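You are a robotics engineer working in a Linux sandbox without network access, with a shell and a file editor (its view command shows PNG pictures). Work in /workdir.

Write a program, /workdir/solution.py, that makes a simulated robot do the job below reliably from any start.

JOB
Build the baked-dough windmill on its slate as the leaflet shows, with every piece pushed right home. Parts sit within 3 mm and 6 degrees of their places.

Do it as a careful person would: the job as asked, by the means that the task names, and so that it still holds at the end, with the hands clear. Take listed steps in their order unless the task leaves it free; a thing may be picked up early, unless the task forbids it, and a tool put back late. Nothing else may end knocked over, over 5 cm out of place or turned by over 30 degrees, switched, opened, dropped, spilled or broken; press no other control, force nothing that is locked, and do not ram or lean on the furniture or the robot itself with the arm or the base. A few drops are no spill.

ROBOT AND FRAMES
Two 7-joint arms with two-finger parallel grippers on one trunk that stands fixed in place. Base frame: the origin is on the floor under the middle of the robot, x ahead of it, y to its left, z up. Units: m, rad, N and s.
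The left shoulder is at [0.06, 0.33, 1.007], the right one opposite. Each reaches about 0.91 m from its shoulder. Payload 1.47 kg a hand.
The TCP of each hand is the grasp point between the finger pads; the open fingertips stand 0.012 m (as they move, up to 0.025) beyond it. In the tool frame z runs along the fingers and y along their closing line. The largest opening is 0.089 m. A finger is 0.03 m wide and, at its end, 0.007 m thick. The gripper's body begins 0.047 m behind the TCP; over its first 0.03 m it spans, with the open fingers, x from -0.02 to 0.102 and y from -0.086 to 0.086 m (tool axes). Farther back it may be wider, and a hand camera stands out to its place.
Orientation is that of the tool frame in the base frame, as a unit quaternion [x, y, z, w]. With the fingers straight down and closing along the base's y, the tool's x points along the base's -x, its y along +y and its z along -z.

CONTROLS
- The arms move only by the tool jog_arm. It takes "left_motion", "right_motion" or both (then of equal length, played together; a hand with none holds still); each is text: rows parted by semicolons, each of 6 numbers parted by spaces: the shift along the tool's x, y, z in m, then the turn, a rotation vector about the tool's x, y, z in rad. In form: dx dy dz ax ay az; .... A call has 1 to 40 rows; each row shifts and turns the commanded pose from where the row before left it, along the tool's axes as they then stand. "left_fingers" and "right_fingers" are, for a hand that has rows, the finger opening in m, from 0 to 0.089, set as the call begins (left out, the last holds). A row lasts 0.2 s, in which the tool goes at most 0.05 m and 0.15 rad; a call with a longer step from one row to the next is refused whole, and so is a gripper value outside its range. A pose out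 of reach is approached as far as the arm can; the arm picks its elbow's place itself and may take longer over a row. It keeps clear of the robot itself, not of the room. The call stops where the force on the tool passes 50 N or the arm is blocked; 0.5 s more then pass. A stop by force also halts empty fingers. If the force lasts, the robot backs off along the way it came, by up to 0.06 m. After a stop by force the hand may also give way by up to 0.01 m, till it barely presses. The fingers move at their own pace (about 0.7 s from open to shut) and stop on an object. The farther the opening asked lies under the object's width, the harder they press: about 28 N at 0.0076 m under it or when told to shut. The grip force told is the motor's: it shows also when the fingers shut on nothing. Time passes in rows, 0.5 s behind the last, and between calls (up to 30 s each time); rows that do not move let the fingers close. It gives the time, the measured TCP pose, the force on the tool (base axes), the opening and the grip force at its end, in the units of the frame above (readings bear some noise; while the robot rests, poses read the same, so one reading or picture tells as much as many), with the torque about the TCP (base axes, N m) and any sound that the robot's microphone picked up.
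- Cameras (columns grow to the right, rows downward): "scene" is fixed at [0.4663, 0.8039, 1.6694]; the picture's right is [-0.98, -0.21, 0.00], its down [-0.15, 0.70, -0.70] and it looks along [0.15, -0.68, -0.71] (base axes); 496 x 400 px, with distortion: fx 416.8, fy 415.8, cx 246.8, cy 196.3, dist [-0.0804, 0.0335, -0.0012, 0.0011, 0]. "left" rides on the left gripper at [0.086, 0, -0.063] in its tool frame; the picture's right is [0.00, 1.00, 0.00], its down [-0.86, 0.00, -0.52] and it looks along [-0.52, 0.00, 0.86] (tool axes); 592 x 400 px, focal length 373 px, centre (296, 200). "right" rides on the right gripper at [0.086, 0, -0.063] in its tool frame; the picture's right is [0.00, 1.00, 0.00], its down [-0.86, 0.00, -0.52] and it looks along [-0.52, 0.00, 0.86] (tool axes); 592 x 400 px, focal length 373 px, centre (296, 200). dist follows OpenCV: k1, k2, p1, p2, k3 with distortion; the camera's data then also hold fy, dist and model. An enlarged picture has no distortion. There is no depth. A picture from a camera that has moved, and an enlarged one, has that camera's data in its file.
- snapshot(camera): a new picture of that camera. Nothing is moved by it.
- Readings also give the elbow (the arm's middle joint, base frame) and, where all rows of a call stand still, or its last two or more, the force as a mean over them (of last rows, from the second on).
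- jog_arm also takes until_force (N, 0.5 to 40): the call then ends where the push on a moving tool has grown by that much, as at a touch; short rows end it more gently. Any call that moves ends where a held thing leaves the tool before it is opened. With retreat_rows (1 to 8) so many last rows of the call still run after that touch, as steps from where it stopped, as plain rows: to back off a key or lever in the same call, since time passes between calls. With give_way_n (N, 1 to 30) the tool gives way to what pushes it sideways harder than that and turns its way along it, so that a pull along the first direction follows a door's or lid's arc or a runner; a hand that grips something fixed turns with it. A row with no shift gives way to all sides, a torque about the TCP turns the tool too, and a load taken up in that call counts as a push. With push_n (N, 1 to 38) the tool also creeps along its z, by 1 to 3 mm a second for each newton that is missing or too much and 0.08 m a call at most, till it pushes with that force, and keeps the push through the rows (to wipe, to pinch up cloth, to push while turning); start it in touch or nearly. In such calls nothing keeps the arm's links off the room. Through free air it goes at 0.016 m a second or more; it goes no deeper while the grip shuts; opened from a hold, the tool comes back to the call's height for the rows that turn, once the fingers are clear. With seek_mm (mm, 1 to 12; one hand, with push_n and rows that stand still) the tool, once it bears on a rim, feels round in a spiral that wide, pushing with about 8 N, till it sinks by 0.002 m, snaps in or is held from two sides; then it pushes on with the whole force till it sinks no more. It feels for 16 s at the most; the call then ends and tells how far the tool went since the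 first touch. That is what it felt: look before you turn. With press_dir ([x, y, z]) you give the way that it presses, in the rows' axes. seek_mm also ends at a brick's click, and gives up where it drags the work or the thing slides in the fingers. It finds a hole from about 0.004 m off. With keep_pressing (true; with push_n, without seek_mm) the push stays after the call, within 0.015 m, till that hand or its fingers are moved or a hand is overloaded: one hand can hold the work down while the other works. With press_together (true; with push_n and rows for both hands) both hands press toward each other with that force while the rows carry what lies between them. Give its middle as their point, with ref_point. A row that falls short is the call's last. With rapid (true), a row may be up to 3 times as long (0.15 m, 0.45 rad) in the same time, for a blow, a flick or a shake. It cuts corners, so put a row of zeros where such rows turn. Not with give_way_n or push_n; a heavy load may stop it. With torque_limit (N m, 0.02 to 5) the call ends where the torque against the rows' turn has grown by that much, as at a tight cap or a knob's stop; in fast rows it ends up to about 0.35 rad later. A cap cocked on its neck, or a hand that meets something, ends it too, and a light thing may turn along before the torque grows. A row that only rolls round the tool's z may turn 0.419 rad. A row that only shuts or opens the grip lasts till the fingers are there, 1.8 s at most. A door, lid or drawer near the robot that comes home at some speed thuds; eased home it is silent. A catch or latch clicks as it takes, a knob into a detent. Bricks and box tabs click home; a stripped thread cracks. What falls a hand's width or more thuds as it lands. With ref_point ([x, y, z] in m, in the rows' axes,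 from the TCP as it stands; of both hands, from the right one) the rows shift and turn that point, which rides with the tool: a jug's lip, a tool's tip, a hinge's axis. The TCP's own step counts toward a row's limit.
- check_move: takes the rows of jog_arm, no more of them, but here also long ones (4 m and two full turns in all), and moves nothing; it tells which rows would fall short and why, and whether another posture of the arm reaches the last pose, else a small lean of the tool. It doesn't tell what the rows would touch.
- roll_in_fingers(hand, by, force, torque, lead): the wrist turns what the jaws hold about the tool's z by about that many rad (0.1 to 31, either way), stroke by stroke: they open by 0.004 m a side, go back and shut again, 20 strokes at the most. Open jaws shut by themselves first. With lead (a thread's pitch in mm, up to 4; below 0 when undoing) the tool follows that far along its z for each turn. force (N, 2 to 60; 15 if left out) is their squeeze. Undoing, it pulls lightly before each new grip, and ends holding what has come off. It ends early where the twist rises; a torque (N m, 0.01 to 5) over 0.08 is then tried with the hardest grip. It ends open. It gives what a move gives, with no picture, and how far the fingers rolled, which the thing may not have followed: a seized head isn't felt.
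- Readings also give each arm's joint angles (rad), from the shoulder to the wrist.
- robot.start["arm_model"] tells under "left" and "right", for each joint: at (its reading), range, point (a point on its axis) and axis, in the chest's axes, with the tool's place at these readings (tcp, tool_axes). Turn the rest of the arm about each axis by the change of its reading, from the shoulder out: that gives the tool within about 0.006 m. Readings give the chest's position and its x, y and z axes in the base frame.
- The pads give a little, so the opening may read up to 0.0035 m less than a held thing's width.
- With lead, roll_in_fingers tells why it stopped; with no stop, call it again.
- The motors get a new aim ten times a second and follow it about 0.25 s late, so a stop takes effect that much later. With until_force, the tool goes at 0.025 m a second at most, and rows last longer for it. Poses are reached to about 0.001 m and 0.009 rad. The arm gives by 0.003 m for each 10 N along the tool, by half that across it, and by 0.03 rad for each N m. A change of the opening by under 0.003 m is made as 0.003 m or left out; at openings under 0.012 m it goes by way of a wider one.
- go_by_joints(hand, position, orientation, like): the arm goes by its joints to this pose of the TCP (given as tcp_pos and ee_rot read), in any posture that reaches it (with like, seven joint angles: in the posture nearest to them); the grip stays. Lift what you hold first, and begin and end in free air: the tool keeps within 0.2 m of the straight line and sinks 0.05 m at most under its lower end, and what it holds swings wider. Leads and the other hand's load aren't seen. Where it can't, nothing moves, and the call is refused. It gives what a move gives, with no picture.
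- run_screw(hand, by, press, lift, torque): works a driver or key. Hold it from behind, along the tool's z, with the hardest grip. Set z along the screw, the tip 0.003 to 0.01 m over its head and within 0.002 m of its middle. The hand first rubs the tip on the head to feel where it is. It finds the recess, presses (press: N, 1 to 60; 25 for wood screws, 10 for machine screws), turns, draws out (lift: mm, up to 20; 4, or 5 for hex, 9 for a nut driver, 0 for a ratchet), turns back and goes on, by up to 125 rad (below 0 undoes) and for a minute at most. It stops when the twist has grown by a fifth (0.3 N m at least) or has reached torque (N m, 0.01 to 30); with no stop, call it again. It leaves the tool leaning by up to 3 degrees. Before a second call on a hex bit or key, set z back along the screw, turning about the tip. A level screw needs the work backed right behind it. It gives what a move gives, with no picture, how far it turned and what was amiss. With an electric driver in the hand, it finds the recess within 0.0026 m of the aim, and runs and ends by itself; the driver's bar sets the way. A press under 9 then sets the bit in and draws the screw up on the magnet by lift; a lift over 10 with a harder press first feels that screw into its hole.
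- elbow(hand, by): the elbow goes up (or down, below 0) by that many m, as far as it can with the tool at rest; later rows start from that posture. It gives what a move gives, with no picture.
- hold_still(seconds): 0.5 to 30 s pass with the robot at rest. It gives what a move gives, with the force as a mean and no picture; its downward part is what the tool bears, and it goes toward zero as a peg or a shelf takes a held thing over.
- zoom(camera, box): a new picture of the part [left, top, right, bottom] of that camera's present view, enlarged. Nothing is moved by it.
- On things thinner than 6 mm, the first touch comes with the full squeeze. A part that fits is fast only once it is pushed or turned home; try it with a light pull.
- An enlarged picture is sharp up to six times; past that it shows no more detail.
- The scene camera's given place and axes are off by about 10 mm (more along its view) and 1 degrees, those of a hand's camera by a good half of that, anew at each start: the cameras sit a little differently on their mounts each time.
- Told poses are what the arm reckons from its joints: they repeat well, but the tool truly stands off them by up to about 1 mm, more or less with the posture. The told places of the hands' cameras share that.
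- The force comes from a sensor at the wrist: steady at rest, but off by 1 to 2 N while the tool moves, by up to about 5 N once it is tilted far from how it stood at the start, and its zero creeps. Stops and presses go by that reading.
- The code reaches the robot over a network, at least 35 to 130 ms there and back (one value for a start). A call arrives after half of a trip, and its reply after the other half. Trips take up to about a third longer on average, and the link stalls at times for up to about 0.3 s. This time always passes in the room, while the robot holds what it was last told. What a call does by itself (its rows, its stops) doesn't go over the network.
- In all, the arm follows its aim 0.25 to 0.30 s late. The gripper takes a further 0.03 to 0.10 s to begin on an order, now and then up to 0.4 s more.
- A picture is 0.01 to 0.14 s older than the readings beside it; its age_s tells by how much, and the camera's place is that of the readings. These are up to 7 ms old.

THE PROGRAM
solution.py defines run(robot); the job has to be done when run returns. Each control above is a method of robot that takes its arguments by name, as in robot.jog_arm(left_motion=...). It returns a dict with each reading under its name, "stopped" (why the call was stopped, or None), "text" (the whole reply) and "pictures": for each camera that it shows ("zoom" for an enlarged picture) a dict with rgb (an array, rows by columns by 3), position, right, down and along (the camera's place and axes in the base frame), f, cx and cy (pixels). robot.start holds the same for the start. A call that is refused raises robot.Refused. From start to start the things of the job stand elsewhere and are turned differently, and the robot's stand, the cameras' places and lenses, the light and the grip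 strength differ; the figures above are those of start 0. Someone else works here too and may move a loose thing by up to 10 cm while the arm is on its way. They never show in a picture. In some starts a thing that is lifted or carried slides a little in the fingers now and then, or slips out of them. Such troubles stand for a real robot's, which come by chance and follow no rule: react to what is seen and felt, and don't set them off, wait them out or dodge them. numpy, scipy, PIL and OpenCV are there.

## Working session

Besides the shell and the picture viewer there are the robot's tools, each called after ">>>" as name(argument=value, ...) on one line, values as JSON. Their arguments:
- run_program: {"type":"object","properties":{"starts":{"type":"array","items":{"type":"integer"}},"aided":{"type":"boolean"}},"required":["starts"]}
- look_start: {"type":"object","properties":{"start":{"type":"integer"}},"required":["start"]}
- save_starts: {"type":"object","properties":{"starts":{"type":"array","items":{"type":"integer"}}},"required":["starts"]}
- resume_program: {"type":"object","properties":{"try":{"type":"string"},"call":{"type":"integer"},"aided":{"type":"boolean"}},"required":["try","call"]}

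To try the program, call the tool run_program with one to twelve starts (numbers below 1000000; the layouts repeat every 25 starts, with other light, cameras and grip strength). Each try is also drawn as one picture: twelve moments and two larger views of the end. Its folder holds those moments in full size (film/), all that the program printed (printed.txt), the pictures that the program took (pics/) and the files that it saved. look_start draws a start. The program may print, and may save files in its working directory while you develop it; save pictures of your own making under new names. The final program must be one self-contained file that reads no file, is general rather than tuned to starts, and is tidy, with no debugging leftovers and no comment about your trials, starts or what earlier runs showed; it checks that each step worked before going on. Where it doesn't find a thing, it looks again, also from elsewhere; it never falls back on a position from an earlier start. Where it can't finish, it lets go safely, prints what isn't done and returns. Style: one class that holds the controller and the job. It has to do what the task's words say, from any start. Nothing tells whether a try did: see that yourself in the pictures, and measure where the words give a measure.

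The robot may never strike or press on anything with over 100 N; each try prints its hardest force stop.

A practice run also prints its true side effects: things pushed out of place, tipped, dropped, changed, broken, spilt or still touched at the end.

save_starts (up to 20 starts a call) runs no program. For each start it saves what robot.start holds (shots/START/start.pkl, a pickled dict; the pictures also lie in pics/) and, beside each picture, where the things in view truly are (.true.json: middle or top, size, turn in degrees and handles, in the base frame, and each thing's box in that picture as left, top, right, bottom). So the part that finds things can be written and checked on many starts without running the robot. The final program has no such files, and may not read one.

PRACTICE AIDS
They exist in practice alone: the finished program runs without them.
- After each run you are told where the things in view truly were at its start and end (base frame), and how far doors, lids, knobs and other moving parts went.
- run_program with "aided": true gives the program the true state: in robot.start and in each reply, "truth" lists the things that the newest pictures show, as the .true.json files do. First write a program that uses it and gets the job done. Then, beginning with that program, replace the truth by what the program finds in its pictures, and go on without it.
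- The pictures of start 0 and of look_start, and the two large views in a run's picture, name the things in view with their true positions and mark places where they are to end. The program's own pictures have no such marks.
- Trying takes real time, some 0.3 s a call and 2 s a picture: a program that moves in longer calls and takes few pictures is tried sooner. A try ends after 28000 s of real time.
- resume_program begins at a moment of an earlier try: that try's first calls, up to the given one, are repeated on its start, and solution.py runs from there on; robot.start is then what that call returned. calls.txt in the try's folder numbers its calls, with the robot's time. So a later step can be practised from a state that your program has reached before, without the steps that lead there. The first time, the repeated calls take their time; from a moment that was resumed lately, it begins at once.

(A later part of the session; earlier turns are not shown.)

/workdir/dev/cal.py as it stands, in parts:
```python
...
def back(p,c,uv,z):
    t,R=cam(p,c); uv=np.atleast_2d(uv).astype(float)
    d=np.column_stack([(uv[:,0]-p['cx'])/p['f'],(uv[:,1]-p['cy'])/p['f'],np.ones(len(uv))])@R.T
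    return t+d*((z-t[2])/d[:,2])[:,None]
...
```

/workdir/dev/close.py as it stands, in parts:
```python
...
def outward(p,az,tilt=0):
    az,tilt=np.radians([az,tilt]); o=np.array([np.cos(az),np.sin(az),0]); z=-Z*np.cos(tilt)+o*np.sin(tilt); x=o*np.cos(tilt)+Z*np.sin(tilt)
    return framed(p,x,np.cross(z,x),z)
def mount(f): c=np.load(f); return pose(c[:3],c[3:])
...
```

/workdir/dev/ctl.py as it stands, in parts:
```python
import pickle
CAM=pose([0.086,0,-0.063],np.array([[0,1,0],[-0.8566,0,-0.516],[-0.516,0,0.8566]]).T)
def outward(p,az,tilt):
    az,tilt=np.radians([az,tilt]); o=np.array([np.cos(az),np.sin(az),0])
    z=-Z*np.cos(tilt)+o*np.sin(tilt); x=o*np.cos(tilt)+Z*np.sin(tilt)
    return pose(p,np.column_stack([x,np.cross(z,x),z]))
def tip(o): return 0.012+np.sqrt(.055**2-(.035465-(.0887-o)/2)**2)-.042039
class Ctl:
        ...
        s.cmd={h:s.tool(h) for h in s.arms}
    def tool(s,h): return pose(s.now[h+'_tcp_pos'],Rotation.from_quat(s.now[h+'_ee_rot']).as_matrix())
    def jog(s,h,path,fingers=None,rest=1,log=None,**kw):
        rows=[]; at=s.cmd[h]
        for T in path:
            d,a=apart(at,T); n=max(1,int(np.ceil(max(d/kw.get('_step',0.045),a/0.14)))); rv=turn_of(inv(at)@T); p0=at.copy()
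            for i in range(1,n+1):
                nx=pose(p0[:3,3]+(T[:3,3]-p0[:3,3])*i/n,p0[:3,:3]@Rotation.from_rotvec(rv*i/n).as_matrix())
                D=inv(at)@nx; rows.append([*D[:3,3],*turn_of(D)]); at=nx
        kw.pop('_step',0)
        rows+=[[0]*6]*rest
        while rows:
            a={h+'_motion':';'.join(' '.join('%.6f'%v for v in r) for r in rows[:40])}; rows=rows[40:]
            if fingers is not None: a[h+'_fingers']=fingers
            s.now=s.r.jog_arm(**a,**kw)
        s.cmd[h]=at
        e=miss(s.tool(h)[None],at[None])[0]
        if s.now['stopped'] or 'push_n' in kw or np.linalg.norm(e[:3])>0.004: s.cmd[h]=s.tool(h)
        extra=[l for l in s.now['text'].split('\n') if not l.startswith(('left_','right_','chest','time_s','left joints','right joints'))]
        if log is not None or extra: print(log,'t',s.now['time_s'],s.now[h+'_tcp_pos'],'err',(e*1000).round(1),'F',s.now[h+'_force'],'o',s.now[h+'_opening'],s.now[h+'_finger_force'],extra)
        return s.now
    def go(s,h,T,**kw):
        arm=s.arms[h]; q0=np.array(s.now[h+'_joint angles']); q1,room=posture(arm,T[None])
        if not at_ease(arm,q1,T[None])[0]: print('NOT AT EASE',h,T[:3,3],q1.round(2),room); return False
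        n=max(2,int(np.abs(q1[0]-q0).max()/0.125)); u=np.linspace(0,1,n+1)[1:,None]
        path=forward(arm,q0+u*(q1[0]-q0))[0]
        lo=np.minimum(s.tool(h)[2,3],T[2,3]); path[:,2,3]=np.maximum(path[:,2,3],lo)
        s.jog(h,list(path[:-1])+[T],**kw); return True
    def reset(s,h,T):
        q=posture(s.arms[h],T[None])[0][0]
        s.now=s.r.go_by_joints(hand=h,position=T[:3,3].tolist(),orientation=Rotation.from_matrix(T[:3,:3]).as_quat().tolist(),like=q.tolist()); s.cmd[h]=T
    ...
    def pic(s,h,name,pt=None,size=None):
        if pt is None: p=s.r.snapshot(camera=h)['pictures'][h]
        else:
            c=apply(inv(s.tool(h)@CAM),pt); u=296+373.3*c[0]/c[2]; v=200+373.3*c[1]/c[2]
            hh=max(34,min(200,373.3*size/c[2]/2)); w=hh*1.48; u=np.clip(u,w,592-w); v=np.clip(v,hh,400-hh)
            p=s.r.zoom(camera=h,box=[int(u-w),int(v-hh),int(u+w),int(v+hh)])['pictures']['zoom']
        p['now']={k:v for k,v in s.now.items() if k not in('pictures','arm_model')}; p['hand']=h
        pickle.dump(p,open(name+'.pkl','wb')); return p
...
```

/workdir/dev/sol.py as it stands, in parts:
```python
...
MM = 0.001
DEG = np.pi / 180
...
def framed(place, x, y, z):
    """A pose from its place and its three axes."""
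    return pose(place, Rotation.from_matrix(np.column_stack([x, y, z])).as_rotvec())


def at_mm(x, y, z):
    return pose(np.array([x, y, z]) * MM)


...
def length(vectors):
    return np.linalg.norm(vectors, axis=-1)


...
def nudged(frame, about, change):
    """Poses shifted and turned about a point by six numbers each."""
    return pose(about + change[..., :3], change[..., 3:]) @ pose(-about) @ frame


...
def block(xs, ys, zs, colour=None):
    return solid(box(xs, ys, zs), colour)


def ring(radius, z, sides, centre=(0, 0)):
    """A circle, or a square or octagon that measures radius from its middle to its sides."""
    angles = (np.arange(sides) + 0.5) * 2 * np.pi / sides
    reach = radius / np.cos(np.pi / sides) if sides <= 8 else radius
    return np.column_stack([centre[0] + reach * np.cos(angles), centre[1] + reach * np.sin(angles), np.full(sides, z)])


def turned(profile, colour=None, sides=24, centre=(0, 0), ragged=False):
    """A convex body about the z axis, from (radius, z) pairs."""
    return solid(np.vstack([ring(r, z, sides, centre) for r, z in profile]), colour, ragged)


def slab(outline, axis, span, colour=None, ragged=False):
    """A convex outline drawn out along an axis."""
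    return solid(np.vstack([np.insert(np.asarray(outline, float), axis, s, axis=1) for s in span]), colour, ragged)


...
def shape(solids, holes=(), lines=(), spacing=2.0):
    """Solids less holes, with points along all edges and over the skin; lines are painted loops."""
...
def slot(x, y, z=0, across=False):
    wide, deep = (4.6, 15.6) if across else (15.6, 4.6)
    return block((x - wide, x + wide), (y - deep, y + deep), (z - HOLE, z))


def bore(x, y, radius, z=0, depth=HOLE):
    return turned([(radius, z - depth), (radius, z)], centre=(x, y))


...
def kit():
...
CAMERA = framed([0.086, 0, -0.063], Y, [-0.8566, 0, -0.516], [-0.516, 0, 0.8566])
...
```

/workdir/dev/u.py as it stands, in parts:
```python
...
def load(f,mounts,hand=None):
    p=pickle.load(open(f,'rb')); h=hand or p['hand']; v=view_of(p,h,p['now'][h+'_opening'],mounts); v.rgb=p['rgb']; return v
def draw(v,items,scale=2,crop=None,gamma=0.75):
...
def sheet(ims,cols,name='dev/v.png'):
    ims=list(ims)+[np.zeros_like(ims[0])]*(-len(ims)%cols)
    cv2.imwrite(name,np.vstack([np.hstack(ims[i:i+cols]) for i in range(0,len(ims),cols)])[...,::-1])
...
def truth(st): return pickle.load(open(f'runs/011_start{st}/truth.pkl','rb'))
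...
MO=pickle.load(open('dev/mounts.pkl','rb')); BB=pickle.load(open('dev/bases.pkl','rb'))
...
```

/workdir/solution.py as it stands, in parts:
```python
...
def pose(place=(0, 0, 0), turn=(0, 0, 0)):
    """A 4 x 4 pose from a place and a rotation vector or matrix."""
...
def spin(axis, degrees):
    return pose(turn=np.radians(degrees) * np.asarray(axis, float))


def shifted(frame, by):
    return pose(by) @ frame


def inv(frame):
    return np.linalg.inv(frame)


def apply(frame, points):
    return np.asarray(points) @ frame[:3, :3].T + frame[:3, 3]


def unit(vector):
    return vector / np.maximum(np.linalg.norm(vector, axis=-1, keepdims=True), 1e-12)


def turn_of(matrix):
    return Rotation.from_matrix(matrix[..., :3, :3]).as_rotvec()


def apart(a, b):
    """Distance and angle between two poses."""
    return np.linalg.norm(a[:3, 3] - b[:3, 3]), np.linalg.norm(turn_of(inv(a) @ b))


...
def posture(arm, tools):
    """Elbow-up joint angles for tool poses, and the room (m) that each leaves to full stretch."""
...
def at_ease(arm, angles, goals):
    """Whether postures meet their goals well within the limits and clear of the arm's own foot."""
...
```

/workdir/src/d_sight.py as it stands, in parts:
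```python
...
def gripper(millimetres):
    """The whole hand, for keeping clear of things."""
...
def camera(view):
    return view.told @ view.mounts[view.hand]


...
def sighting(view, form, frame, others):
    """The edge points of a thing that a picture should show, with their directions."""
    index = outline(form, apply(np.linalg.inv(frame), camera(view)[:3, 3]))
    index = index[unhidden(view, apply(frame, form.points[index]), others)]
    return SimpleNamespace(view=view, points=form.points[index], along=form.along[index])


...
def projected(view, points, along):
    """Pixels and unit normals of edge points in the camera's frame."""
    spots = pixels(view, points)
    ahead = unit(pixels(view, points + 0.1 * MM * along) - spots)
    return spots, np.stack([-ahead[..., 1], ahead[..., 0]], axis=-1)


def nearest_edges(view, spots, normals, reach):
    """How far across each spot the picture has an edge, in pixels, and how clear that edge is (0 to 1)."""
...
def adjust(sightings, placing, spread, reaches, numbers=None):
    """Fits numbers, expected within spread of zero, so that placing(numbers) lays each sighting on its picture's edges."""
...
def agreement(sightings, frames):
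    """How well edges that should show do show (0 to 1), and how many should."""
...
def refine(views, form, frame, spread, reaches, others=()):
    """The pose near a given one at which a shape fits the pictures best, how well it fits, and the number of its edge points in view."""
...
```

View /workdir/dev/v.png

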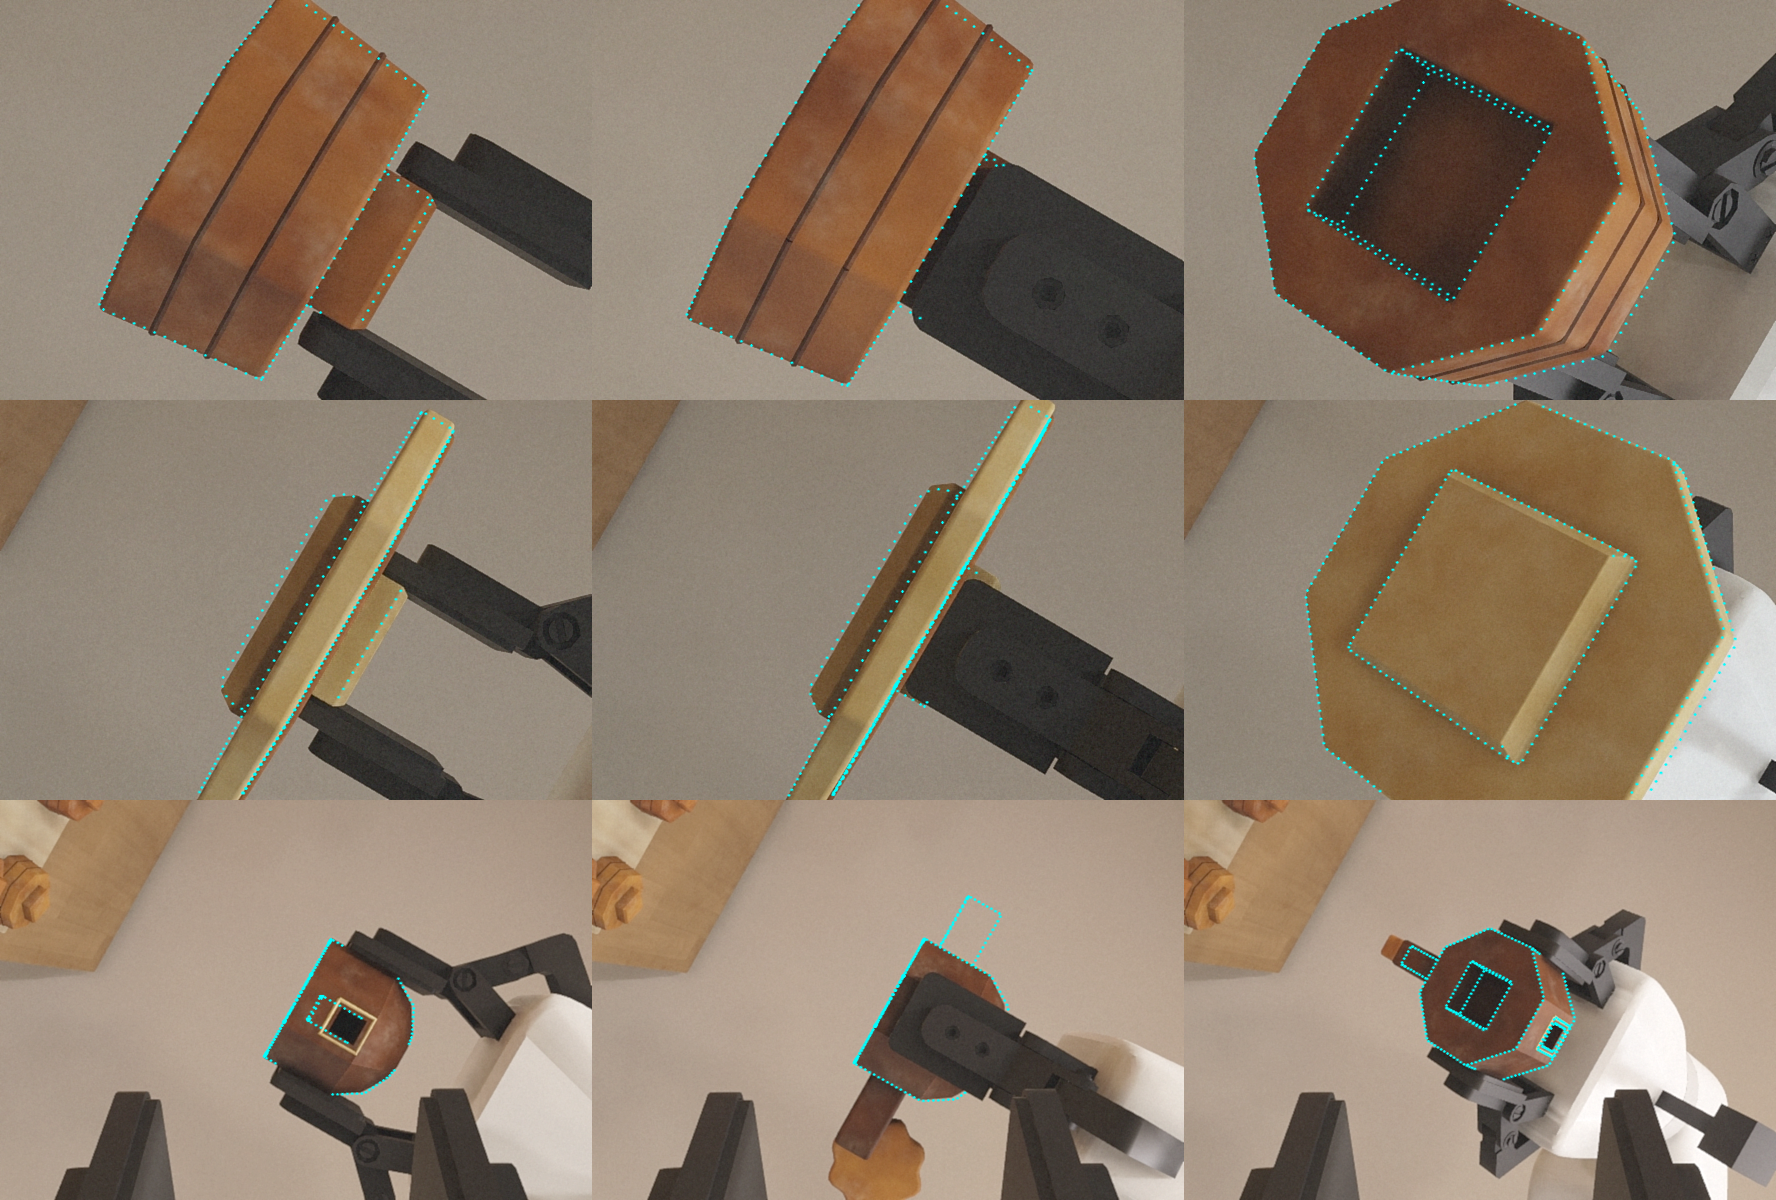

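```bash
cd /workdir; python - <<'E'
import sys; sys.path.insert(0,'dev')
from u import *
print(np.load('dev/c12_1.npy')*1000, MO[1]['right'][:3,3]*1000, turn_of(MO[1]['right'])*1000)
for t in truth(1): print(t['name'],t['centre'],t['yaw'],t['tilt'])
E
python - <<'E'
s=open('/workdir/dev/ctl.py').read()
s=s.replace("CAM=pose([0.086,0,-0.063],np.array([[0,1,0],[-0.8566,0,-0.516],[-0.516,0,0.8566]]).T)","CAM=CAMERA\ndef apart(a,b): return length((a-b)[:3,3]),length(turn_of(inv(a)@b))")
s=s.replace("pose(p,np.column_stack([x,np.cross(z,x),z]))","framed(p,x,np.cross(z,x),z)").replace("Rotation.from_quat(s.now[h+'_ee_rot']).as_matrix()","Rotation.from_quat(s.now[h+'_ee_rot']).as_rotvec()")
s=s.replace("pose(p0[:3,3]+(T[:3,3]-p0[:3,3])*i/n,p0[:3,:3]@Rotation.from_rotvec(rv*i/n).as_matrix())","shifted(p0@pose(turn=rv*i/n),(T[:3,3]-p0[:3,3])*i/n)")
open('/workdir/dev/ctl.py','w').write(s)
E
cat > dev/e6.py <<'E'
def viewpose(c,h,target,d,dist):
    d=unit(np.array(d,float)); best=None; q0=np.array(c.now[h+'_joint angles'])
    for roll in range(0,360,15):
        x=unit(np.cross(d,Z)); T=framed(np.array(target)-d*dist,x,np.cross(d,x),d)@spin(Z,roll)@inv(CAM)
        q,room=posture(c.arms[h],T[None]); pts=apply(T,gripper(89).corners)
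        if at_ease(c.arms[h],q,T[None])[0] and room[0]>0.02 and pts[:,2].min()>0.86 and pts[:,0].max()<0.72:
            k=np.abs(q[0]-q0).sum()
            if best is None or k<best[0]: best=(k,T)
    return best and best[1]
def run(robot):
    c=Ctl(robot)
    park={'left':outward([0.36,0.50,1.08],25,20),'right':outward([0.36,-0.50,1.08],-25,20)}
    c.reset('left',park['left']); c.reset('right',park['right'])
    things={'left':[('door',(.422,.365,.792),.075),('two',(.474,.365,.792),.08),('one',(.578,.365,.792),.07),('fence',(.474,.255,.783),.06),('sack',(.479,.139,.773),.06),('step',(.39,.434,.764),.045),('sheaf',(.578,.228,.795),.09),('finial',(.578,.284,.778),.05),('cap',(.4125,.167,.757),.04),('dsail',(.675,.315,.757),.15),('rack',(.5,.31,.766),.3),('base',(.61,.02,.774),.3)],
      'right':[('deck',(.55,-.2,.765),.13),('large',(.542,-.336,.772),.09),('medium',(.425,-.345,.772),.08),('small',(.425,-.252,.772),.075),('roof',(.441,-.129,.776),.1),('axle',(.41,-.023,.76),.09),('lsail',(.675,-.265,.757),.15)]}
    for h,s in (('left',1),('right',-1)):
        for k,d in enumerate(([0.02,0,-1],[1,0.0,-0.9],[0.4,-s,-0.9],[0.5,s,-0.9])):
            for n,p,size in things[h]:
                T=viewpose(c,h,p,d,0.3)
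                if T is None: print('no',n,k); continue
                c.go(h,T,rest=2); c.pic(h,f'{n}_{k}',np.array(p),size)
        c.go(h,park[h])
E
cat src/[a-d]_*.py dev/ctl.py dev/e6.py > solution.py
```

```text
[ -4.84814741   1.42559126  11.97318847   1.282608   -10.28017102
   0.51310659] [-5.48023321 -0.02822982 11.85822406] [ 3.40435775 -9.05329158  1.96602631]
windmill base [0.61, 0.02, 0.763] -90.0 0
door wall [0.422, 0.365, 0.787] -90.0 0
two-window wall [0.474, 0.365, 0.787] -90.0 0
one-window wall [0.526, 0.365, 0.787] -90.0 0
picket fence [0.474, 0.255, 0.778] -90.0 0
little flour sack [0.479, 0.139, 0.773] -146.0 0
one-window wall [0.578, 0.365, 0.787] -90.0 0
picket fence [0.526, 0.255, 0.778] -90.0 0
little flour sack [0.455, 0.069, 0.773] 118.0 0
doorstep [0.39, 0.434, 0.763] -173.0 0
wheat sheaf [0.578, 0.228, 0.792] -90.0 0
gallery deck [0.55, -0.2, 0.765] -90.0 0
large tower storey [0.542, -0.336, 0.772] 89.0 0
medium tower storey [0.425, -0.345, 0.772] -120.0 0
small tower storey [0.425, -0.252, 0.772] -90.0 0
dark windmill roof [0.443, -0.155, 0.776] -177.0 0
```

>>> run_program(starts=[1], aided=true)

```text
start 1: the program ran to its end; ended at 258 s after 147 calls; force stops 0; side effects: none; picture: runs/016_start1/film.png
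truly, at the start (base frame, m): windmill base middle [0.61, 0.02, 0.763], turned -90.0 degrees; door wall middle [0.422, 0.365, 0.787], turned -90.0 degrees; two-window wall middle [0.474, 0.365, 0.787], turned -90.0 degrees; one-window wall middle [0.526, 0.365, 0.787], turned -90.0 degrees; picket fence middle [0.474, 0.255, 0.778], turned -90.0 degrees; little flour sack middle [0.479, 0.139, 0.773], turned -146.0 degrees; one-window wall middle [0.578, 0.365, 0.787], turned -90.0 degrees; picket fence middle [0.526, 0.255, 0.778], turned -90.0 degrees; little flour sack middle [0.455, 0.069, 0.773], turned 118.0 degrees; doorstep middle [0.39, 0.434, 0.763], turned -173.0 degrees; wheat sheaf middle [0.578, 0.228, 0.792], turned -90.0 degrees; gallery deck middle [0.55, -0.2, 0.765], turned -90.0 degrees; large tower storey middle [0.542, -0.336, 0.772], turned 89.0 degrees; medium tower storey middle [0.425, -0.345, 0.772], turned -120.0 degrees; small tower storey middle [0.425, -0.252, 0.772], turned -90.0 degrees; dark windmill roof middle [0.443, -0.155, 0.776], turned -177.0 degrees
truly, at the end (base frame, m): windmill base middle [0.61, 0.02, 0.763], turned -90.0 degrees; door wall middle [0.422, 0.365, 0.787], turned -90.0 degrees; two-window wall middle [0.474, 0.365, 0.787], turned -90.0 degrees; one-window wall middle [0.526, 0.365, 0.787], turned -90.0 degrees; picket fence middle [0.474, 0.255, 0.778], turned -90.0 degrees; little flour sack middle [0.479, 0.139, 0.773], turned -146.0 degrees; one-window wall middle [0.578, 0.365, 0.787], turned -90.0 degrees; picket fence middle [0.526, 0.255, 0.778], turned -90.0 degrees; little flour sack middle [0.455, 0.069, 0.773], turned 118.0 degrees; doorstep middle [0.39, 0.434, 0.763], turned -173.0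 degrees; wheat sheaf middle [0.578, 0.228, 0.792], turned -90.0 degrees; gallery deck middle [0.55, -0.2, 0.765], turned -90.0 degrees; large tower storey middle [0.542, -0.336, 0.772], turned 89.0 degrees; medium tower storey middle [0.425, -0.345, 0.772], turned -120.0 degrees; small tower storey middle [0.425, -0.252, 0.772], turned -90.0 degrees; dark windmill roof middle [0.443, -0.155, 0.776], turned -177.0 degrees
no door 1
no two 1
no fence 1
no step 1
no rack 1
no large 1
no medium 1
no small 1
```

```bash
cd /workdir; cat > dev/rest.py <<'E'
from u import *
M=MO[1]
def yaw(x,y,z,a): return pose([x,y,z],[0,0,a*DEG])
T={'door':('door wall',yaw(.422,.365,.766,-90)),'two':('two-window wall',yaw(.474,.365,.766,-90)),'one':('one-window wall',yaw(.578,.365,.766,-90)),'fence':('picket fence',yaw(.474,.255,.766,-90)),
'sack':('flour sack',yaw(.479,.139,.752,0)),'step':('doorstep',yaw(.39,.436,.761,-173)),'sheaf':('wheat sheaf',yaw(.578,.228,.756,0)),'finial':('finial',yaw(.578,.284,.756,0)),'cap':('hub cap',yaw(.4125,.167,.752,30)),
'dsail':('dark sail',yaw(.6725,.3095,.752,-90)),'rack':('rack',yaw(.5,.31,.766,-90)),'base':('base',yaw(.61,.02,.774,-90)),'deck':('gallery deck',yaw(.55,-.2,.761,-90)),'large':('large storey',yaw(.542,-.336,.752,89)),
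'medium':('medium storey',yaw(.425,-.345,.752,-120)),'small':('small storey',yaw(.425,-.252,.752,-90)),'roof':('roof',yaw(.443,-.129,.752,-177)),'axle':('axle',yaw(.41,-.023,.758,10)@spin(Y,90)@at_mm(0,0,-6)),'lsail':('light sail',yaw(.675,-.265,.752,-90))}
def vs(name): return [load(f,M) for k in range(4) for f in [f'runs/016_start1/{name}_{k}.pkl'] if os.path.exists(f)]
def fit(name,f,P=None):
    V=vs(name); P=T[name][1] if P is None else P
    if name in('cap','axle','lsail','dsail'):
        P=max((refine(V[:1],f,shifted(spin(Z,0)@nudged(P,P[:3,3],np.array([0,0,0,0,0,a*DEG])),[dx*MM,dy*MM,0]),[2*MM,2*MM,.5*MM,.005,.005,.05],(12,8,6,4,2)) for a in {'cap':range(0,90,15),'axle':(-10,-5,0,5,10)}.get(name,(0,)) for dx in(-3,0,3) for dy in (-3,0,3)),key=lambda r:r[1])[0]
    out=[]
    P=refine(V,f,P,[2*MM,2*MM,1*MM,.005,.005,.03],(20,14,10,8))[0]
    for v in V:
        R=P
        for re in ((14,10,8,6),(6,4,3,2)):
            about=apply(R,f.middle); S=[sighting(v,f,R,v.screens)]; back=inv(camera(v)); ax=camera(v)[:3,:3]
            pl=lambda c:[back@nudged(R,about,np.r_[ax@c[:3],c[3:]])]
            x,_=adjust(S,pl,np.array([1*MM,1*MM,.02*MM,.003,.003,.01]),re); a=agreement(S,pl(x))[0]; R=camera(v)@pl(x)[0]
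        out.append((v,R,a))
    print(name,P[:3,3].round(4),[round(a,2) for v,R,a in out])
    return out
if __name__=='__main__':
    K=kit(); ims=[]
    for a in sys.argv[1:]:
        n,ks=a.split(':'); f=K[T[n][0]].form; o=fit(n,f)
        ims+=[cv2.resize(draw(v,[(f,R,v.screens)],2),(592*3//2,600),interpolation=cv2.INTER_AREA) for k in ks for v,R,_ in [o[int(k)]]]
    sheet(ims,2)
E
python dev/rest.py large:1 small:2 deck:1 roof:123
```

```text
large [ 0.5442 -0.3357  0.7512] [np.float64(0.63), np.float64(0.33), np.float64(0.34)]
small [ 0.4275 -0.2521  0.7509] [np.float64(0.54), np.float64(0.39), np.float64(0.4)]
deck [ 0.5523 -0.2     0.759 ] [np.float64(0.53), np.float64(0.52), np.float64(0.56), np.float64(0.52)]
roof [ 0.4442 -0.1293  0.7512] [np.float64(0.56), np.float64(0.45), np.float64(0.52), np.float64(0.49)]
```

View /workdir/dev/v.png

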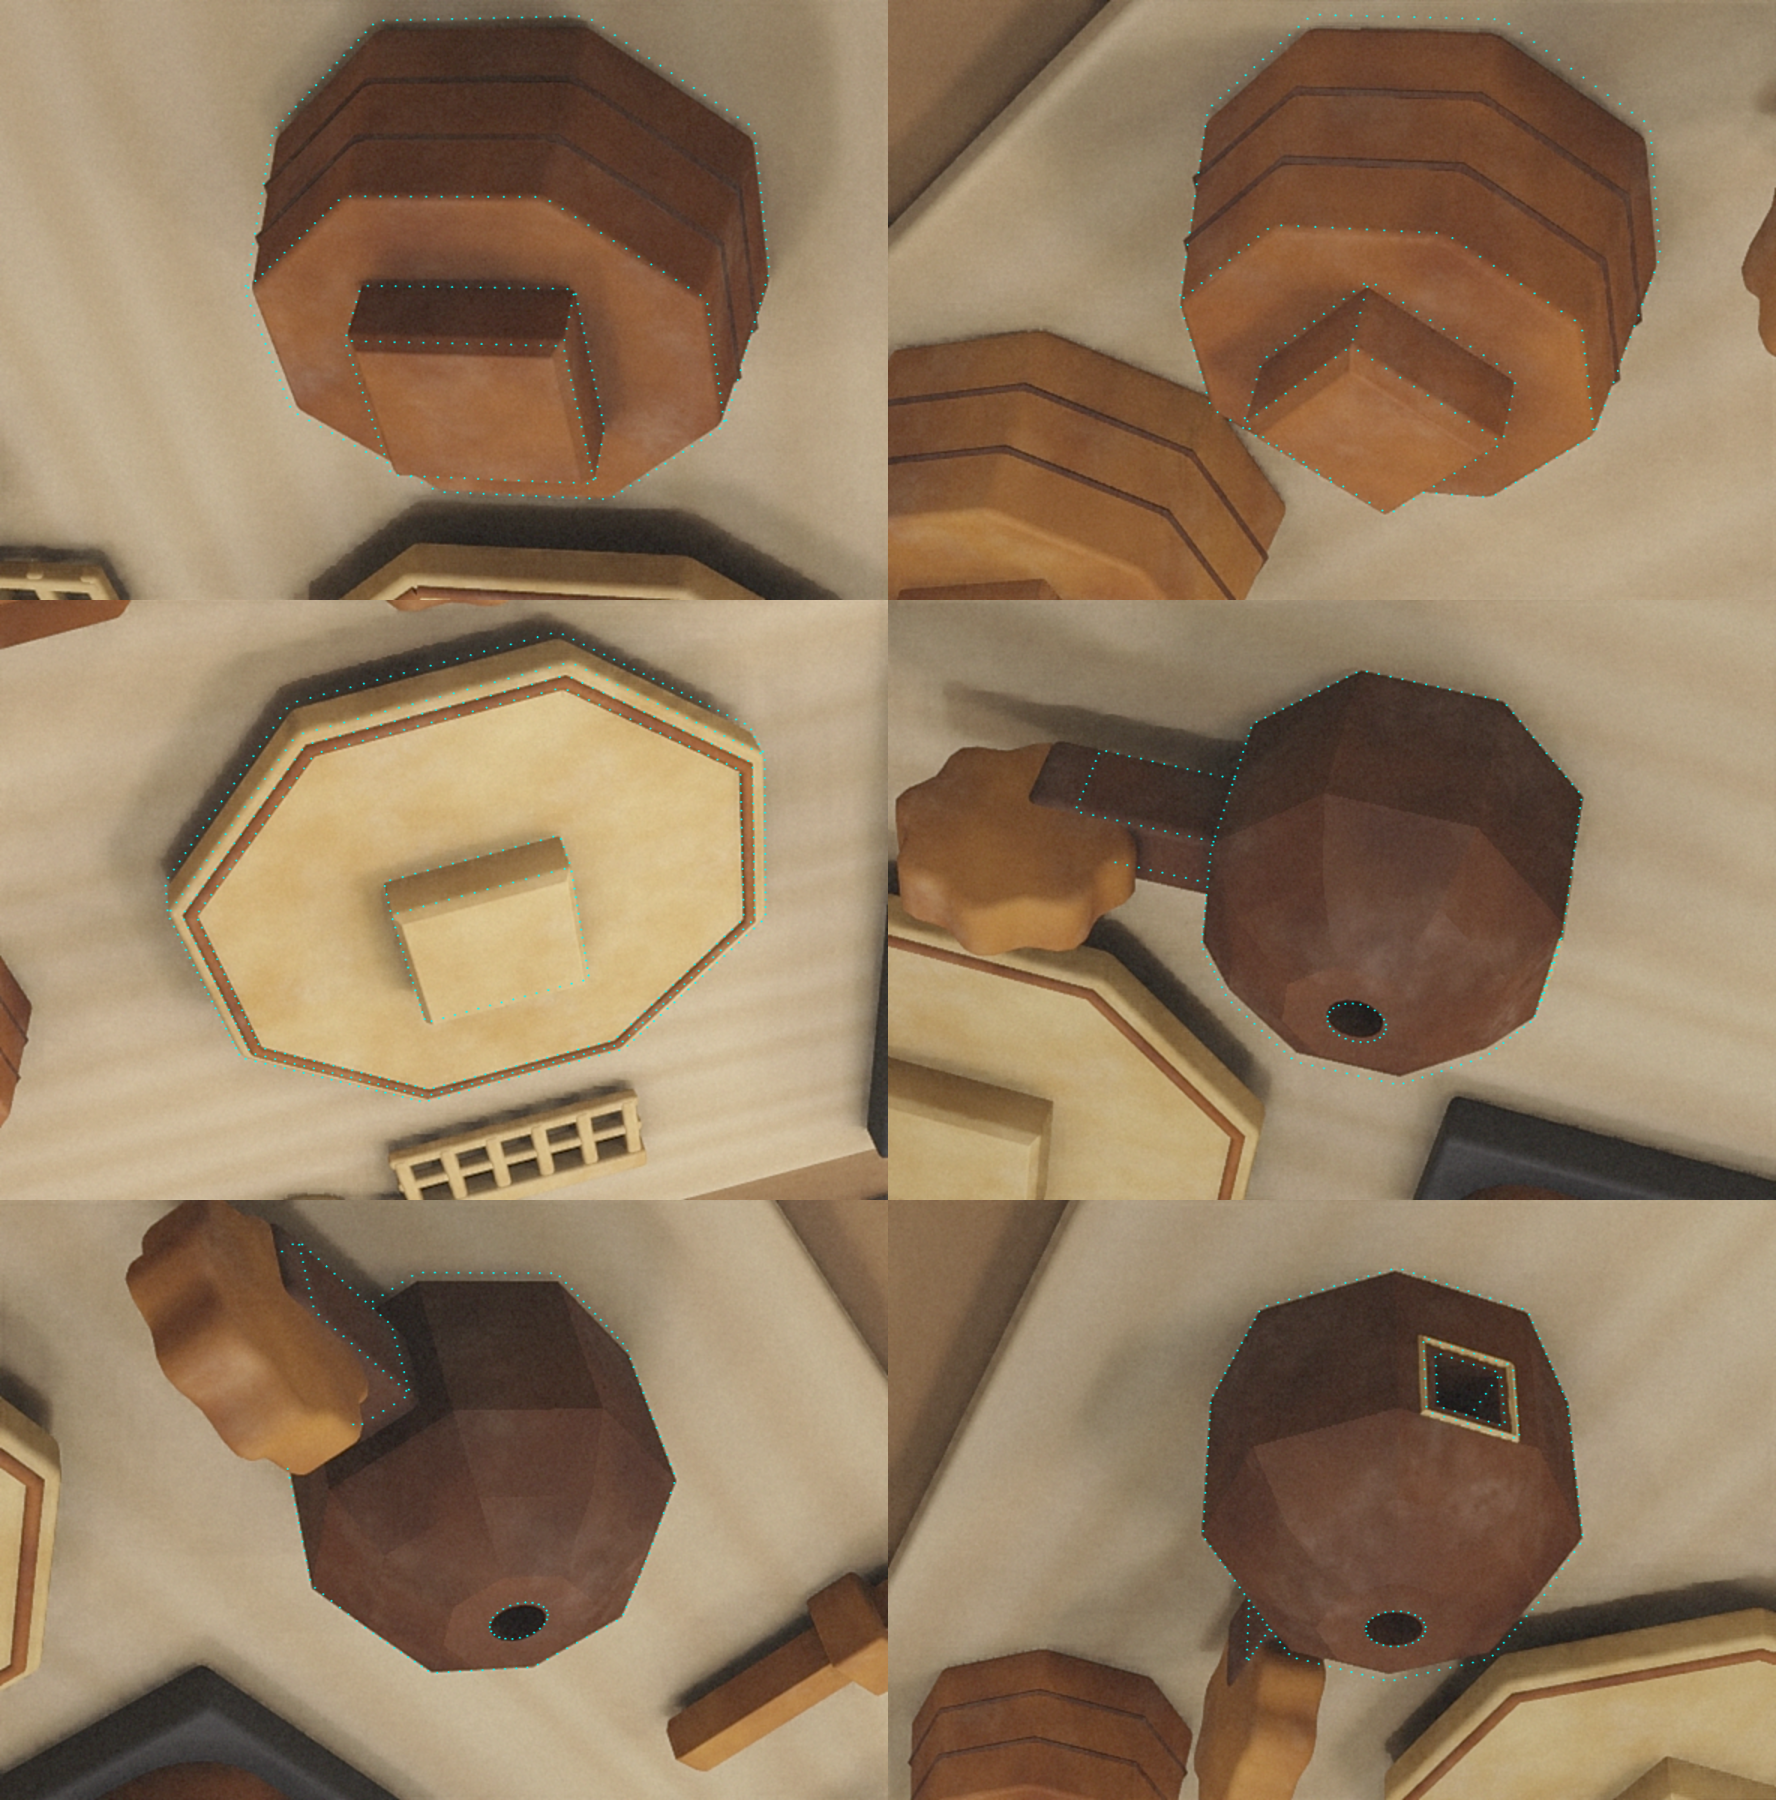

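```bash
cd /workdir; cat > dev/dims.py <<'E'
from rest import *
def score(V,f,Ps,sig):
    tot=0;cnt=0;out=[]
    for v,R in zip(V,Ps):
        about=apply(R,f.middle); s=sighting(v,f,R,v.screens); back=inv(camera(v)); ax=camera(v)[:3,:3]
        pl=lambda c:[back@nudged(R,about,np.r_[ax@c[:3],c[3:]])]
        x,_=adjust([s],pl,np.array([1*MM,1*MM,.01*MM,.001,.001,.003]),(2*sig,1.5*sig)); fr=pl(x)[0]
        o,c=nearest_edges(v,*projected(v,apply(fr,s.points),s.along@fr[:3,:3].T),1.5*sig); tot+=(c*np.exp(-(o/sig)**2)).mean(); out.append(camera(v)@fr)
    return tot/len(V),out
def tune(name,build,p,P=None,sigs=((4,1.),(2.5,.5),(2,.25))):
    p=dict(p); o=fit(name,build(**p),P); V=[v for v,_,_ in o]; Ps=[R for _,R,_ in o]
    for sig,step in sigs:
        for rnd in range(2):
            best,Ps=score(V,build(**p),Ps,sig)
            for k in p:
                for s in (step,-step):
                    moved=False
                    while True:
                        q={**p,k:p[k]+s}; sc,Q=score(V,build(**q),Ps,sig)
                        if sc>best+1e-4: best,p,Ps,moved=sc,q,Q,True
                        else: break
                    if moved: break
    print(name,round(best,3),p,flush=True); return p
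def st(foot,top,h,peg,ph,ch): return shape([turned([(foot/2,0),(top/2,h)],'x',8),turned([(peg/2,h),(peg/2,h+ph-2.5),(peg/2-ch,h+ph)],'x',4)])
def dk(r,h,peg,ph,r1,r2): return shape([turned([(r,0),(r,h)],'x',8),turned([(peg/2,h),(peg/2,h+ph-2.5),(peg/2-1.5,h+ph)],'x',4)],lines=[ring(a,h+.4,8) for a in (r1,r2)],spacing=2.5)
def rf(r,h,r2,h2,r3,h3,tw,ty,t0,t1,hz,f1,f2,b): 
    return shape([turned([(r,0),(r,h),(r2,h2),(r3,h3)],'x',8),block(tw,(r,ty),(t0,t1)),slab(ring(18,0,16,(62,30))[:,:2],0,(-4,4),'o',ragged=True)],[bore(0,0,b,h3,15)],[np.array([(x*f,-r-.4,hz+z*f) for x,z in [(-1,-1),(1,-1),(1,1),(-1,1)]]) for f in (f1,f2)])
def wl(w,t,h,wx,ww,w0,w1): return shape([block(w,t,(0,h))],lines=[np.array([(c+x*ww/2,s*(t/2+.3),z) for x,z in [(-1,w0),(1,w0),(1,w1),(-1,w1)]]) for s in(-1,1) for c in ((-wx,wx) if w>70 else (0,))])
def ax(w,l,c,cl,ch): return shape([turned([(w/2-ch,6-l/2),(w/2,8.5-l/2),(w/2,3.5+l/2),(w/2-ch,6+l/2)],'x',4),block(c,c,(6-cl/2,6+cl/2))],spacing=1.5)
def cp(r,h,w): return shape([turned([(r,0),(r,h)],'x',32)],[block(w,w,(0,h))],spacing=1)
def sl(r,L,bw,b0,x0,x1,y1,l0,hx,hw,pitch,hy0,hy1,hh):
    solids,holes=[turned([(r,0),(r,10)],'x',32),block(L,bw,(b0,10-b0))],[block(11.2,11.2,(0,10))]
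    for s in(-1,1):
        solids.append(block((x0*s,x1*s),(0,y1*s),(l0,10-l0))); holes+=[block((s*x,s*(x+hw)),(s*y,s*(y+hh)),(l0,10-l0)) for x in hx+pitch/4*np.arange(5) for y in(hy0,hy1)]
    return shape(solids,holes,spacing=3)
def sk(r0,r,h1,r2,h2,r3,h3,tr,t0,t1,fr,fh): return shape([turned([(r0,0),(r,3),(r,h1),(r2,h2),(r3,h3)],'x'),turned([(tr,t0),(tr,t1)],'x',16),turned([(5,36),(fr,fh)],'x',16)],spacing=1.5)
def fi(p,h0,r,h1,h2,r2,h3,r3,h4): return shape([turned([(p,10),(p,h0)],'x',16),turned([(p,h0),(r,h1),(r,h2),(r2,h3),(r3,h4)],'x')],spacing=1)
def sp(w,y0,y1,y2,h1,h2): return shape([block(w,(y0,y2),(0,h1)),block(w,(y1,y2),(h1,h2))],spacing=1.5)
def fe(w,t,h,r0,r1,rt,pw,pt,ph,tip_,pitch):
    return shape([block(w,t,(0,h)),block(w,rt,(r0,r1))]+[slab([(x-pw/2,0),(x+pw/2,0),(x-pw/2,ph),(x+pw/2,ph),(x,tip_)],1,(-pt/2,pt/2)) for x in np.arange(-2,3)*pitch/2])
def rk(x0,x1,y0,y1,h): return shape([block((x0,x1),(y0,y1),(-h,0))],[slot(55,-78)],spacing=4)
def sh(r,t0,t1,tr,r2,h2): return shape([turned([(r,10),(r,t0)]),turned([(tr,t0),(tr,t1)]),turned([(r,t1),(r2,h2)]),turned([(16,55),(19.5,62),(20,70),(12,73)],'gold',16,ragged=True)],spacing=1.5)
J={'large':(st,dict(foot=72,top=65,h=30,peg=30,ph=11,ch=1)),'medium':(st,dict(foot=64,top=57,h=30,peg=25,ph=11,ch=1)),'small':(st,dict(foot=56,top=48,h=30,peg=22,ph=11,ch=1)),
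'deck':(dk,dict(r=60,h=7,peg=36,ph=11,r1=55,r2=57.5)),'roof':(rf,dict(r=28,h=30,r2=21,h2=41,r3=10,h3=48,tw=10,ty=60,t0=7,t1=22,hz=22,f1=6.5,f2=8,b=4.6)),
'two':(wl,dict(w=80,t=8,h=52,wx=18,ww=14,w0=20,w1=36)),'one':(wl,dict(w=63,t=8,h=52,wx=0,ww=14,w0=20,w1=36)),'axle':(ax,dict(w=10,l=92,c=18,cl=12,ch=1)),'cap':(cp,dict(r=13,h=10,w=11.2)),
'dsail':(sl,dict(r=16,L=196,bw=8,b0=1.5,x0=31.5,x1=97.5,y1=29,l0=2.5,hx=35.3,hw=8.8,pitch=49.6,hy0=4.1,hy1=16.5,hh=8.8)),
'sack':(sk,dict(r0=13,r=15,h1=22,r2=13,h2=27,r3=5.5,h3=35,tr=7,t0=33.5,t1=36,fr=10,fh=43)),'finial':(fi,dict(p=4,h0=14,r=8.5,h1=18.5,h2=26,r2=7,h3=30,r3=2,h4=36)),
'step':(sp,dict(w=36,y0=-12,y1=-2,y2=8,h1=7,h2=14)),'fence':(fe,dict(w=62,t=8,h=7,r0=18,r1=24,rt=6,pw=7.6,pt=7.4,ph=29,tip_=34,pitch=25)),'rack':(rk,dict(x0=-107,x1=107,y0=-100,y1=100,h=14)),'sheaf':(sh,dict(r=9,t0=30,t1=33,tr=10.5,r2=15,h2=55))}
for n in sys.argv[1:]: tune(n,*J[n])
E
(python dev/dims.py large medium small deck two one axle cap step rack sheaf > /tmp/d1.txt &  python dev/dims.py roof sack finial fence dsail > /tmp/d2.txt; wait); cat /tmp/d1.txt /tmp/d2.txt | sed 's/np.float64//g'
```

```text
large [ 0.5442 -0.3358  0.7523] [(0.49), (0.38), (0.35)]
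large 0.703 {'foot': 72.0, 'top': 64.0, 'h': 28.75, 'peg': 29.75, 'ph': 11.5, 'ch': 1.5}
medium [ 0.427  -0.3451  0.752 ] [(0.54), (0.38), (0.31)]
medium 0.713 {'foot': 63.25, 'top': 56.0, 'h': 29.5, 'peg': 25, 'ph': 11.25, 'ch': 1.5}
small [ 0.4274 -0.2522  0.7521] [(0.54), (0.47), (0.41)]
small 0.709 {'foot': 55.25, 'top': 47.75, 'h': 29.5, 'peg': 21.75, 'ph': 11.5, 'ch': 1.75}
deck [ 0.5523 -0.2001  0.7607] [(0.55), (0.62), (0.65), (0.59)]
deck 0.794 {'r': 59.75, 'h': 7.25, 'peg': 35.75, 'ph': 11.25, 'r1': 54.5, 'r2': 57.5}
two [0.4741 0.3662 0.7654] [(0.53), (0.45), (0.42)]
two 0.678 {'w': 79.0, 't': 7.5, 'h': 51.5, 'wx': 18, 'ww': 14.75, 'w0': 19.0, 'w1': 36}
one [0.5781 0.3664 0.766 ] [(0.45), (0.43), (0.46), (0.47)]
one 0.696 {'w': 62.0, 't': 7.5, 'h': 52.5, 'wx': 7.0, 'ww': 14.25, 'w0': 21.0, 'w1': 37.25}
axle [ 0.4062 -0.0237  0.7613] [(0.61), (0.66), (0.57), (0.57)]
axle 0.817 {'w': 9.75, 'l': 95.75, 'c': 17.5, 'cl': 11.5, 'ch': 1.5}
cap [0.413  0.1695 0.7521] [(0.36), (0.42), (0.41), (0.45)]
cap 0.607 {'r': 13.5, 'h': 9.75, 'w': 10.7}
step [0.3897 0.4328 0.7605] [(0.33), (0.25), (0.26)]
step 0.6 {'w': 35.75, 'y0': -11.25, 'y1': -3.0, 'y2': 8, 'h1': 6.0, 'h2': 12.5}
rack [0.5    0.3116 0.7674] [(0.44), (0.59), (0.45)]
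rack 0.667 {'x0': -103.25, 'x1': 104.75, 'y0': -99.75, 'y1': 99.0, 'h': 11.75}
sheaf [0.578  0.2293 0.7558] [(0.0), (0.56), (0.57), (0.57)]
roof [ 0.4443 -0.1292  0.7516] [(0.54), (0.51), (0.59), (0.61)]
roof 0.844 {'r': 28, 'h': 29.5, 'r2': 20.0, 'h2': 41, 'r3': 10.0, 'h3': 47.0, 'tw': 14.0, 'ty': 59.5, 't0': 9.25, 't1': 23.0, 'hz': 19.75, 'f1': 7.0, 'f2': 7.0, 'b': 4.35}
sack [0.4792 0.14   0.7526] [(0.33), (0.39), (0.37), (0.43)]
sack 0.568 {'r0': 12.75, 'r': 15, 'h1': 23.0, 'r2': 13, 'h2': 26.0, 'r3': 5.0, 'h3': 33.0, 'tr': 7.25, 't0': 33.75, 't1': 37.25, 'fr': 9.5, 'fh': 42.75}
finial [0.5779 0.2852 0.756 ] [(0.54), (0.42), (0.42), (0.35)]
finial 0.594 {'p': 4.25, 'h0': 15.25, 'r': 8.5, 'h1': 18.0, 'h2': 26.75, 'r2': 5.0, 'h3': 29.0, 'r3': 2, 'h4': 35.75}
fence [0.4742 0.2559 0.7662] [(0.38), (0.4), (0.4)]
fence 0.559 {'w': 60.5, 't': 8, 'h': 6.0, 'r0': 18.25, 'r1': 25.25, 'rt': 5.5, 'pw': 6.6, 'pt': 7.15, 'ph': 28.75, 'tip_': 33.5, 'pitch': 25}
dsail [0.6723 0.3116 0.7518] [(0.58), (0.56), (0.54), (0.54)]
dsail 0.765 {'r': 15.75, 'L': 196.25, 'bw': 7.25, 'b0': 2.0, 'x0': 31.0, 'x1': 97.0, 'y1': 28.75, 'l0': 3.0, 'hx': 34.8, 'hw': 8.8, 'pitch': 49.85, 'hy0': 4.35, 'hy1': 16.75, 'hh': 8.8}Traceback (most recent call last):
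  File "/workdir/dev/dims.py", line 49, in <module>
    for n in sys.argv[1:]: tune(n,*J[n])
                           ~~~~^^^^^^^^^
  File "/workdir/dev/dims.py", line 14, in tune
    best,Ps=score(V,build(**p),Ps,sig)
            ~~~~~^^^^^^^^^^^^^^^^^^^^^
  File "/workdir/dev/dims.py", line 8, in score
    o,c=nearest_edges(v,*projected(v,apply(fr,s.points),s.along@fr[:3,:3].T),1.5*sig); tot+=(c*np.exp(-(o/sig)**2)).mean(); out.append(camera(v)@fr)
        ~~~~~~~~~~~~~^^^^^^^^^^^^^^^^^^^^^^^^^^^^^^^^^^^^^^^^^^^^^^^^^^^^^^^^^^^^^^^^
  File "/workdir/dev/sol.py", line 506, in nearest_edges
    profile = sum(sampled(view.image, line + k * (normals[:, None, ::-1] * [1, -1])) for k in (-1.5, 0, 1.5)) / 3
              ~~~^^^^^^^^^^^^^^^^^^^^^^^^^^^^^^^^^^^^^^^^^^^^^^^^^^^^^^^^^^^^^^^^^^^^^^^^^^^^^^^^^^^^^^^^^^^^
  File "/workdir/dev/sol.py", line 506, in <genexpr>
    profile = sum(sampled(view.image, line + k * (normals[:, None, ::-1] * [1, -1])) for k in (-1.5, 0, 1.5)) / 3
                  ~~~~~~~^^^^^^^^^^^^^^^^^^^^^^^^^^^^^^^^^^^^^^^^^^^^^^^^^^^^^^^^^^^
  File "/workdir/dev/sol.py", line 461, in sampled
    return cv2.remap(image, flat[..., 0], flat[..., 1], cv2.INTER_LINEAR, borderMode=cv2.BORDER_REPLICATE).reshape(*spots.shape[:-1], -1)
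           ~~~~~~~~~^^^^^^^^^^^^^^^^^^^^^^^^^^^^^^^^^^^^^^^^^^^^^^^^^^^^^^^^^^^^^^^^^^^^^^^^^^^^^^^^^^^^^^
cv2.error: OpenCV(4.12.0) /io/opencv/modules/imgproc/src/imgwarp.cpp:1703: error: (-215:Assertion failed) !_map1.empty() in function 'remap'
```

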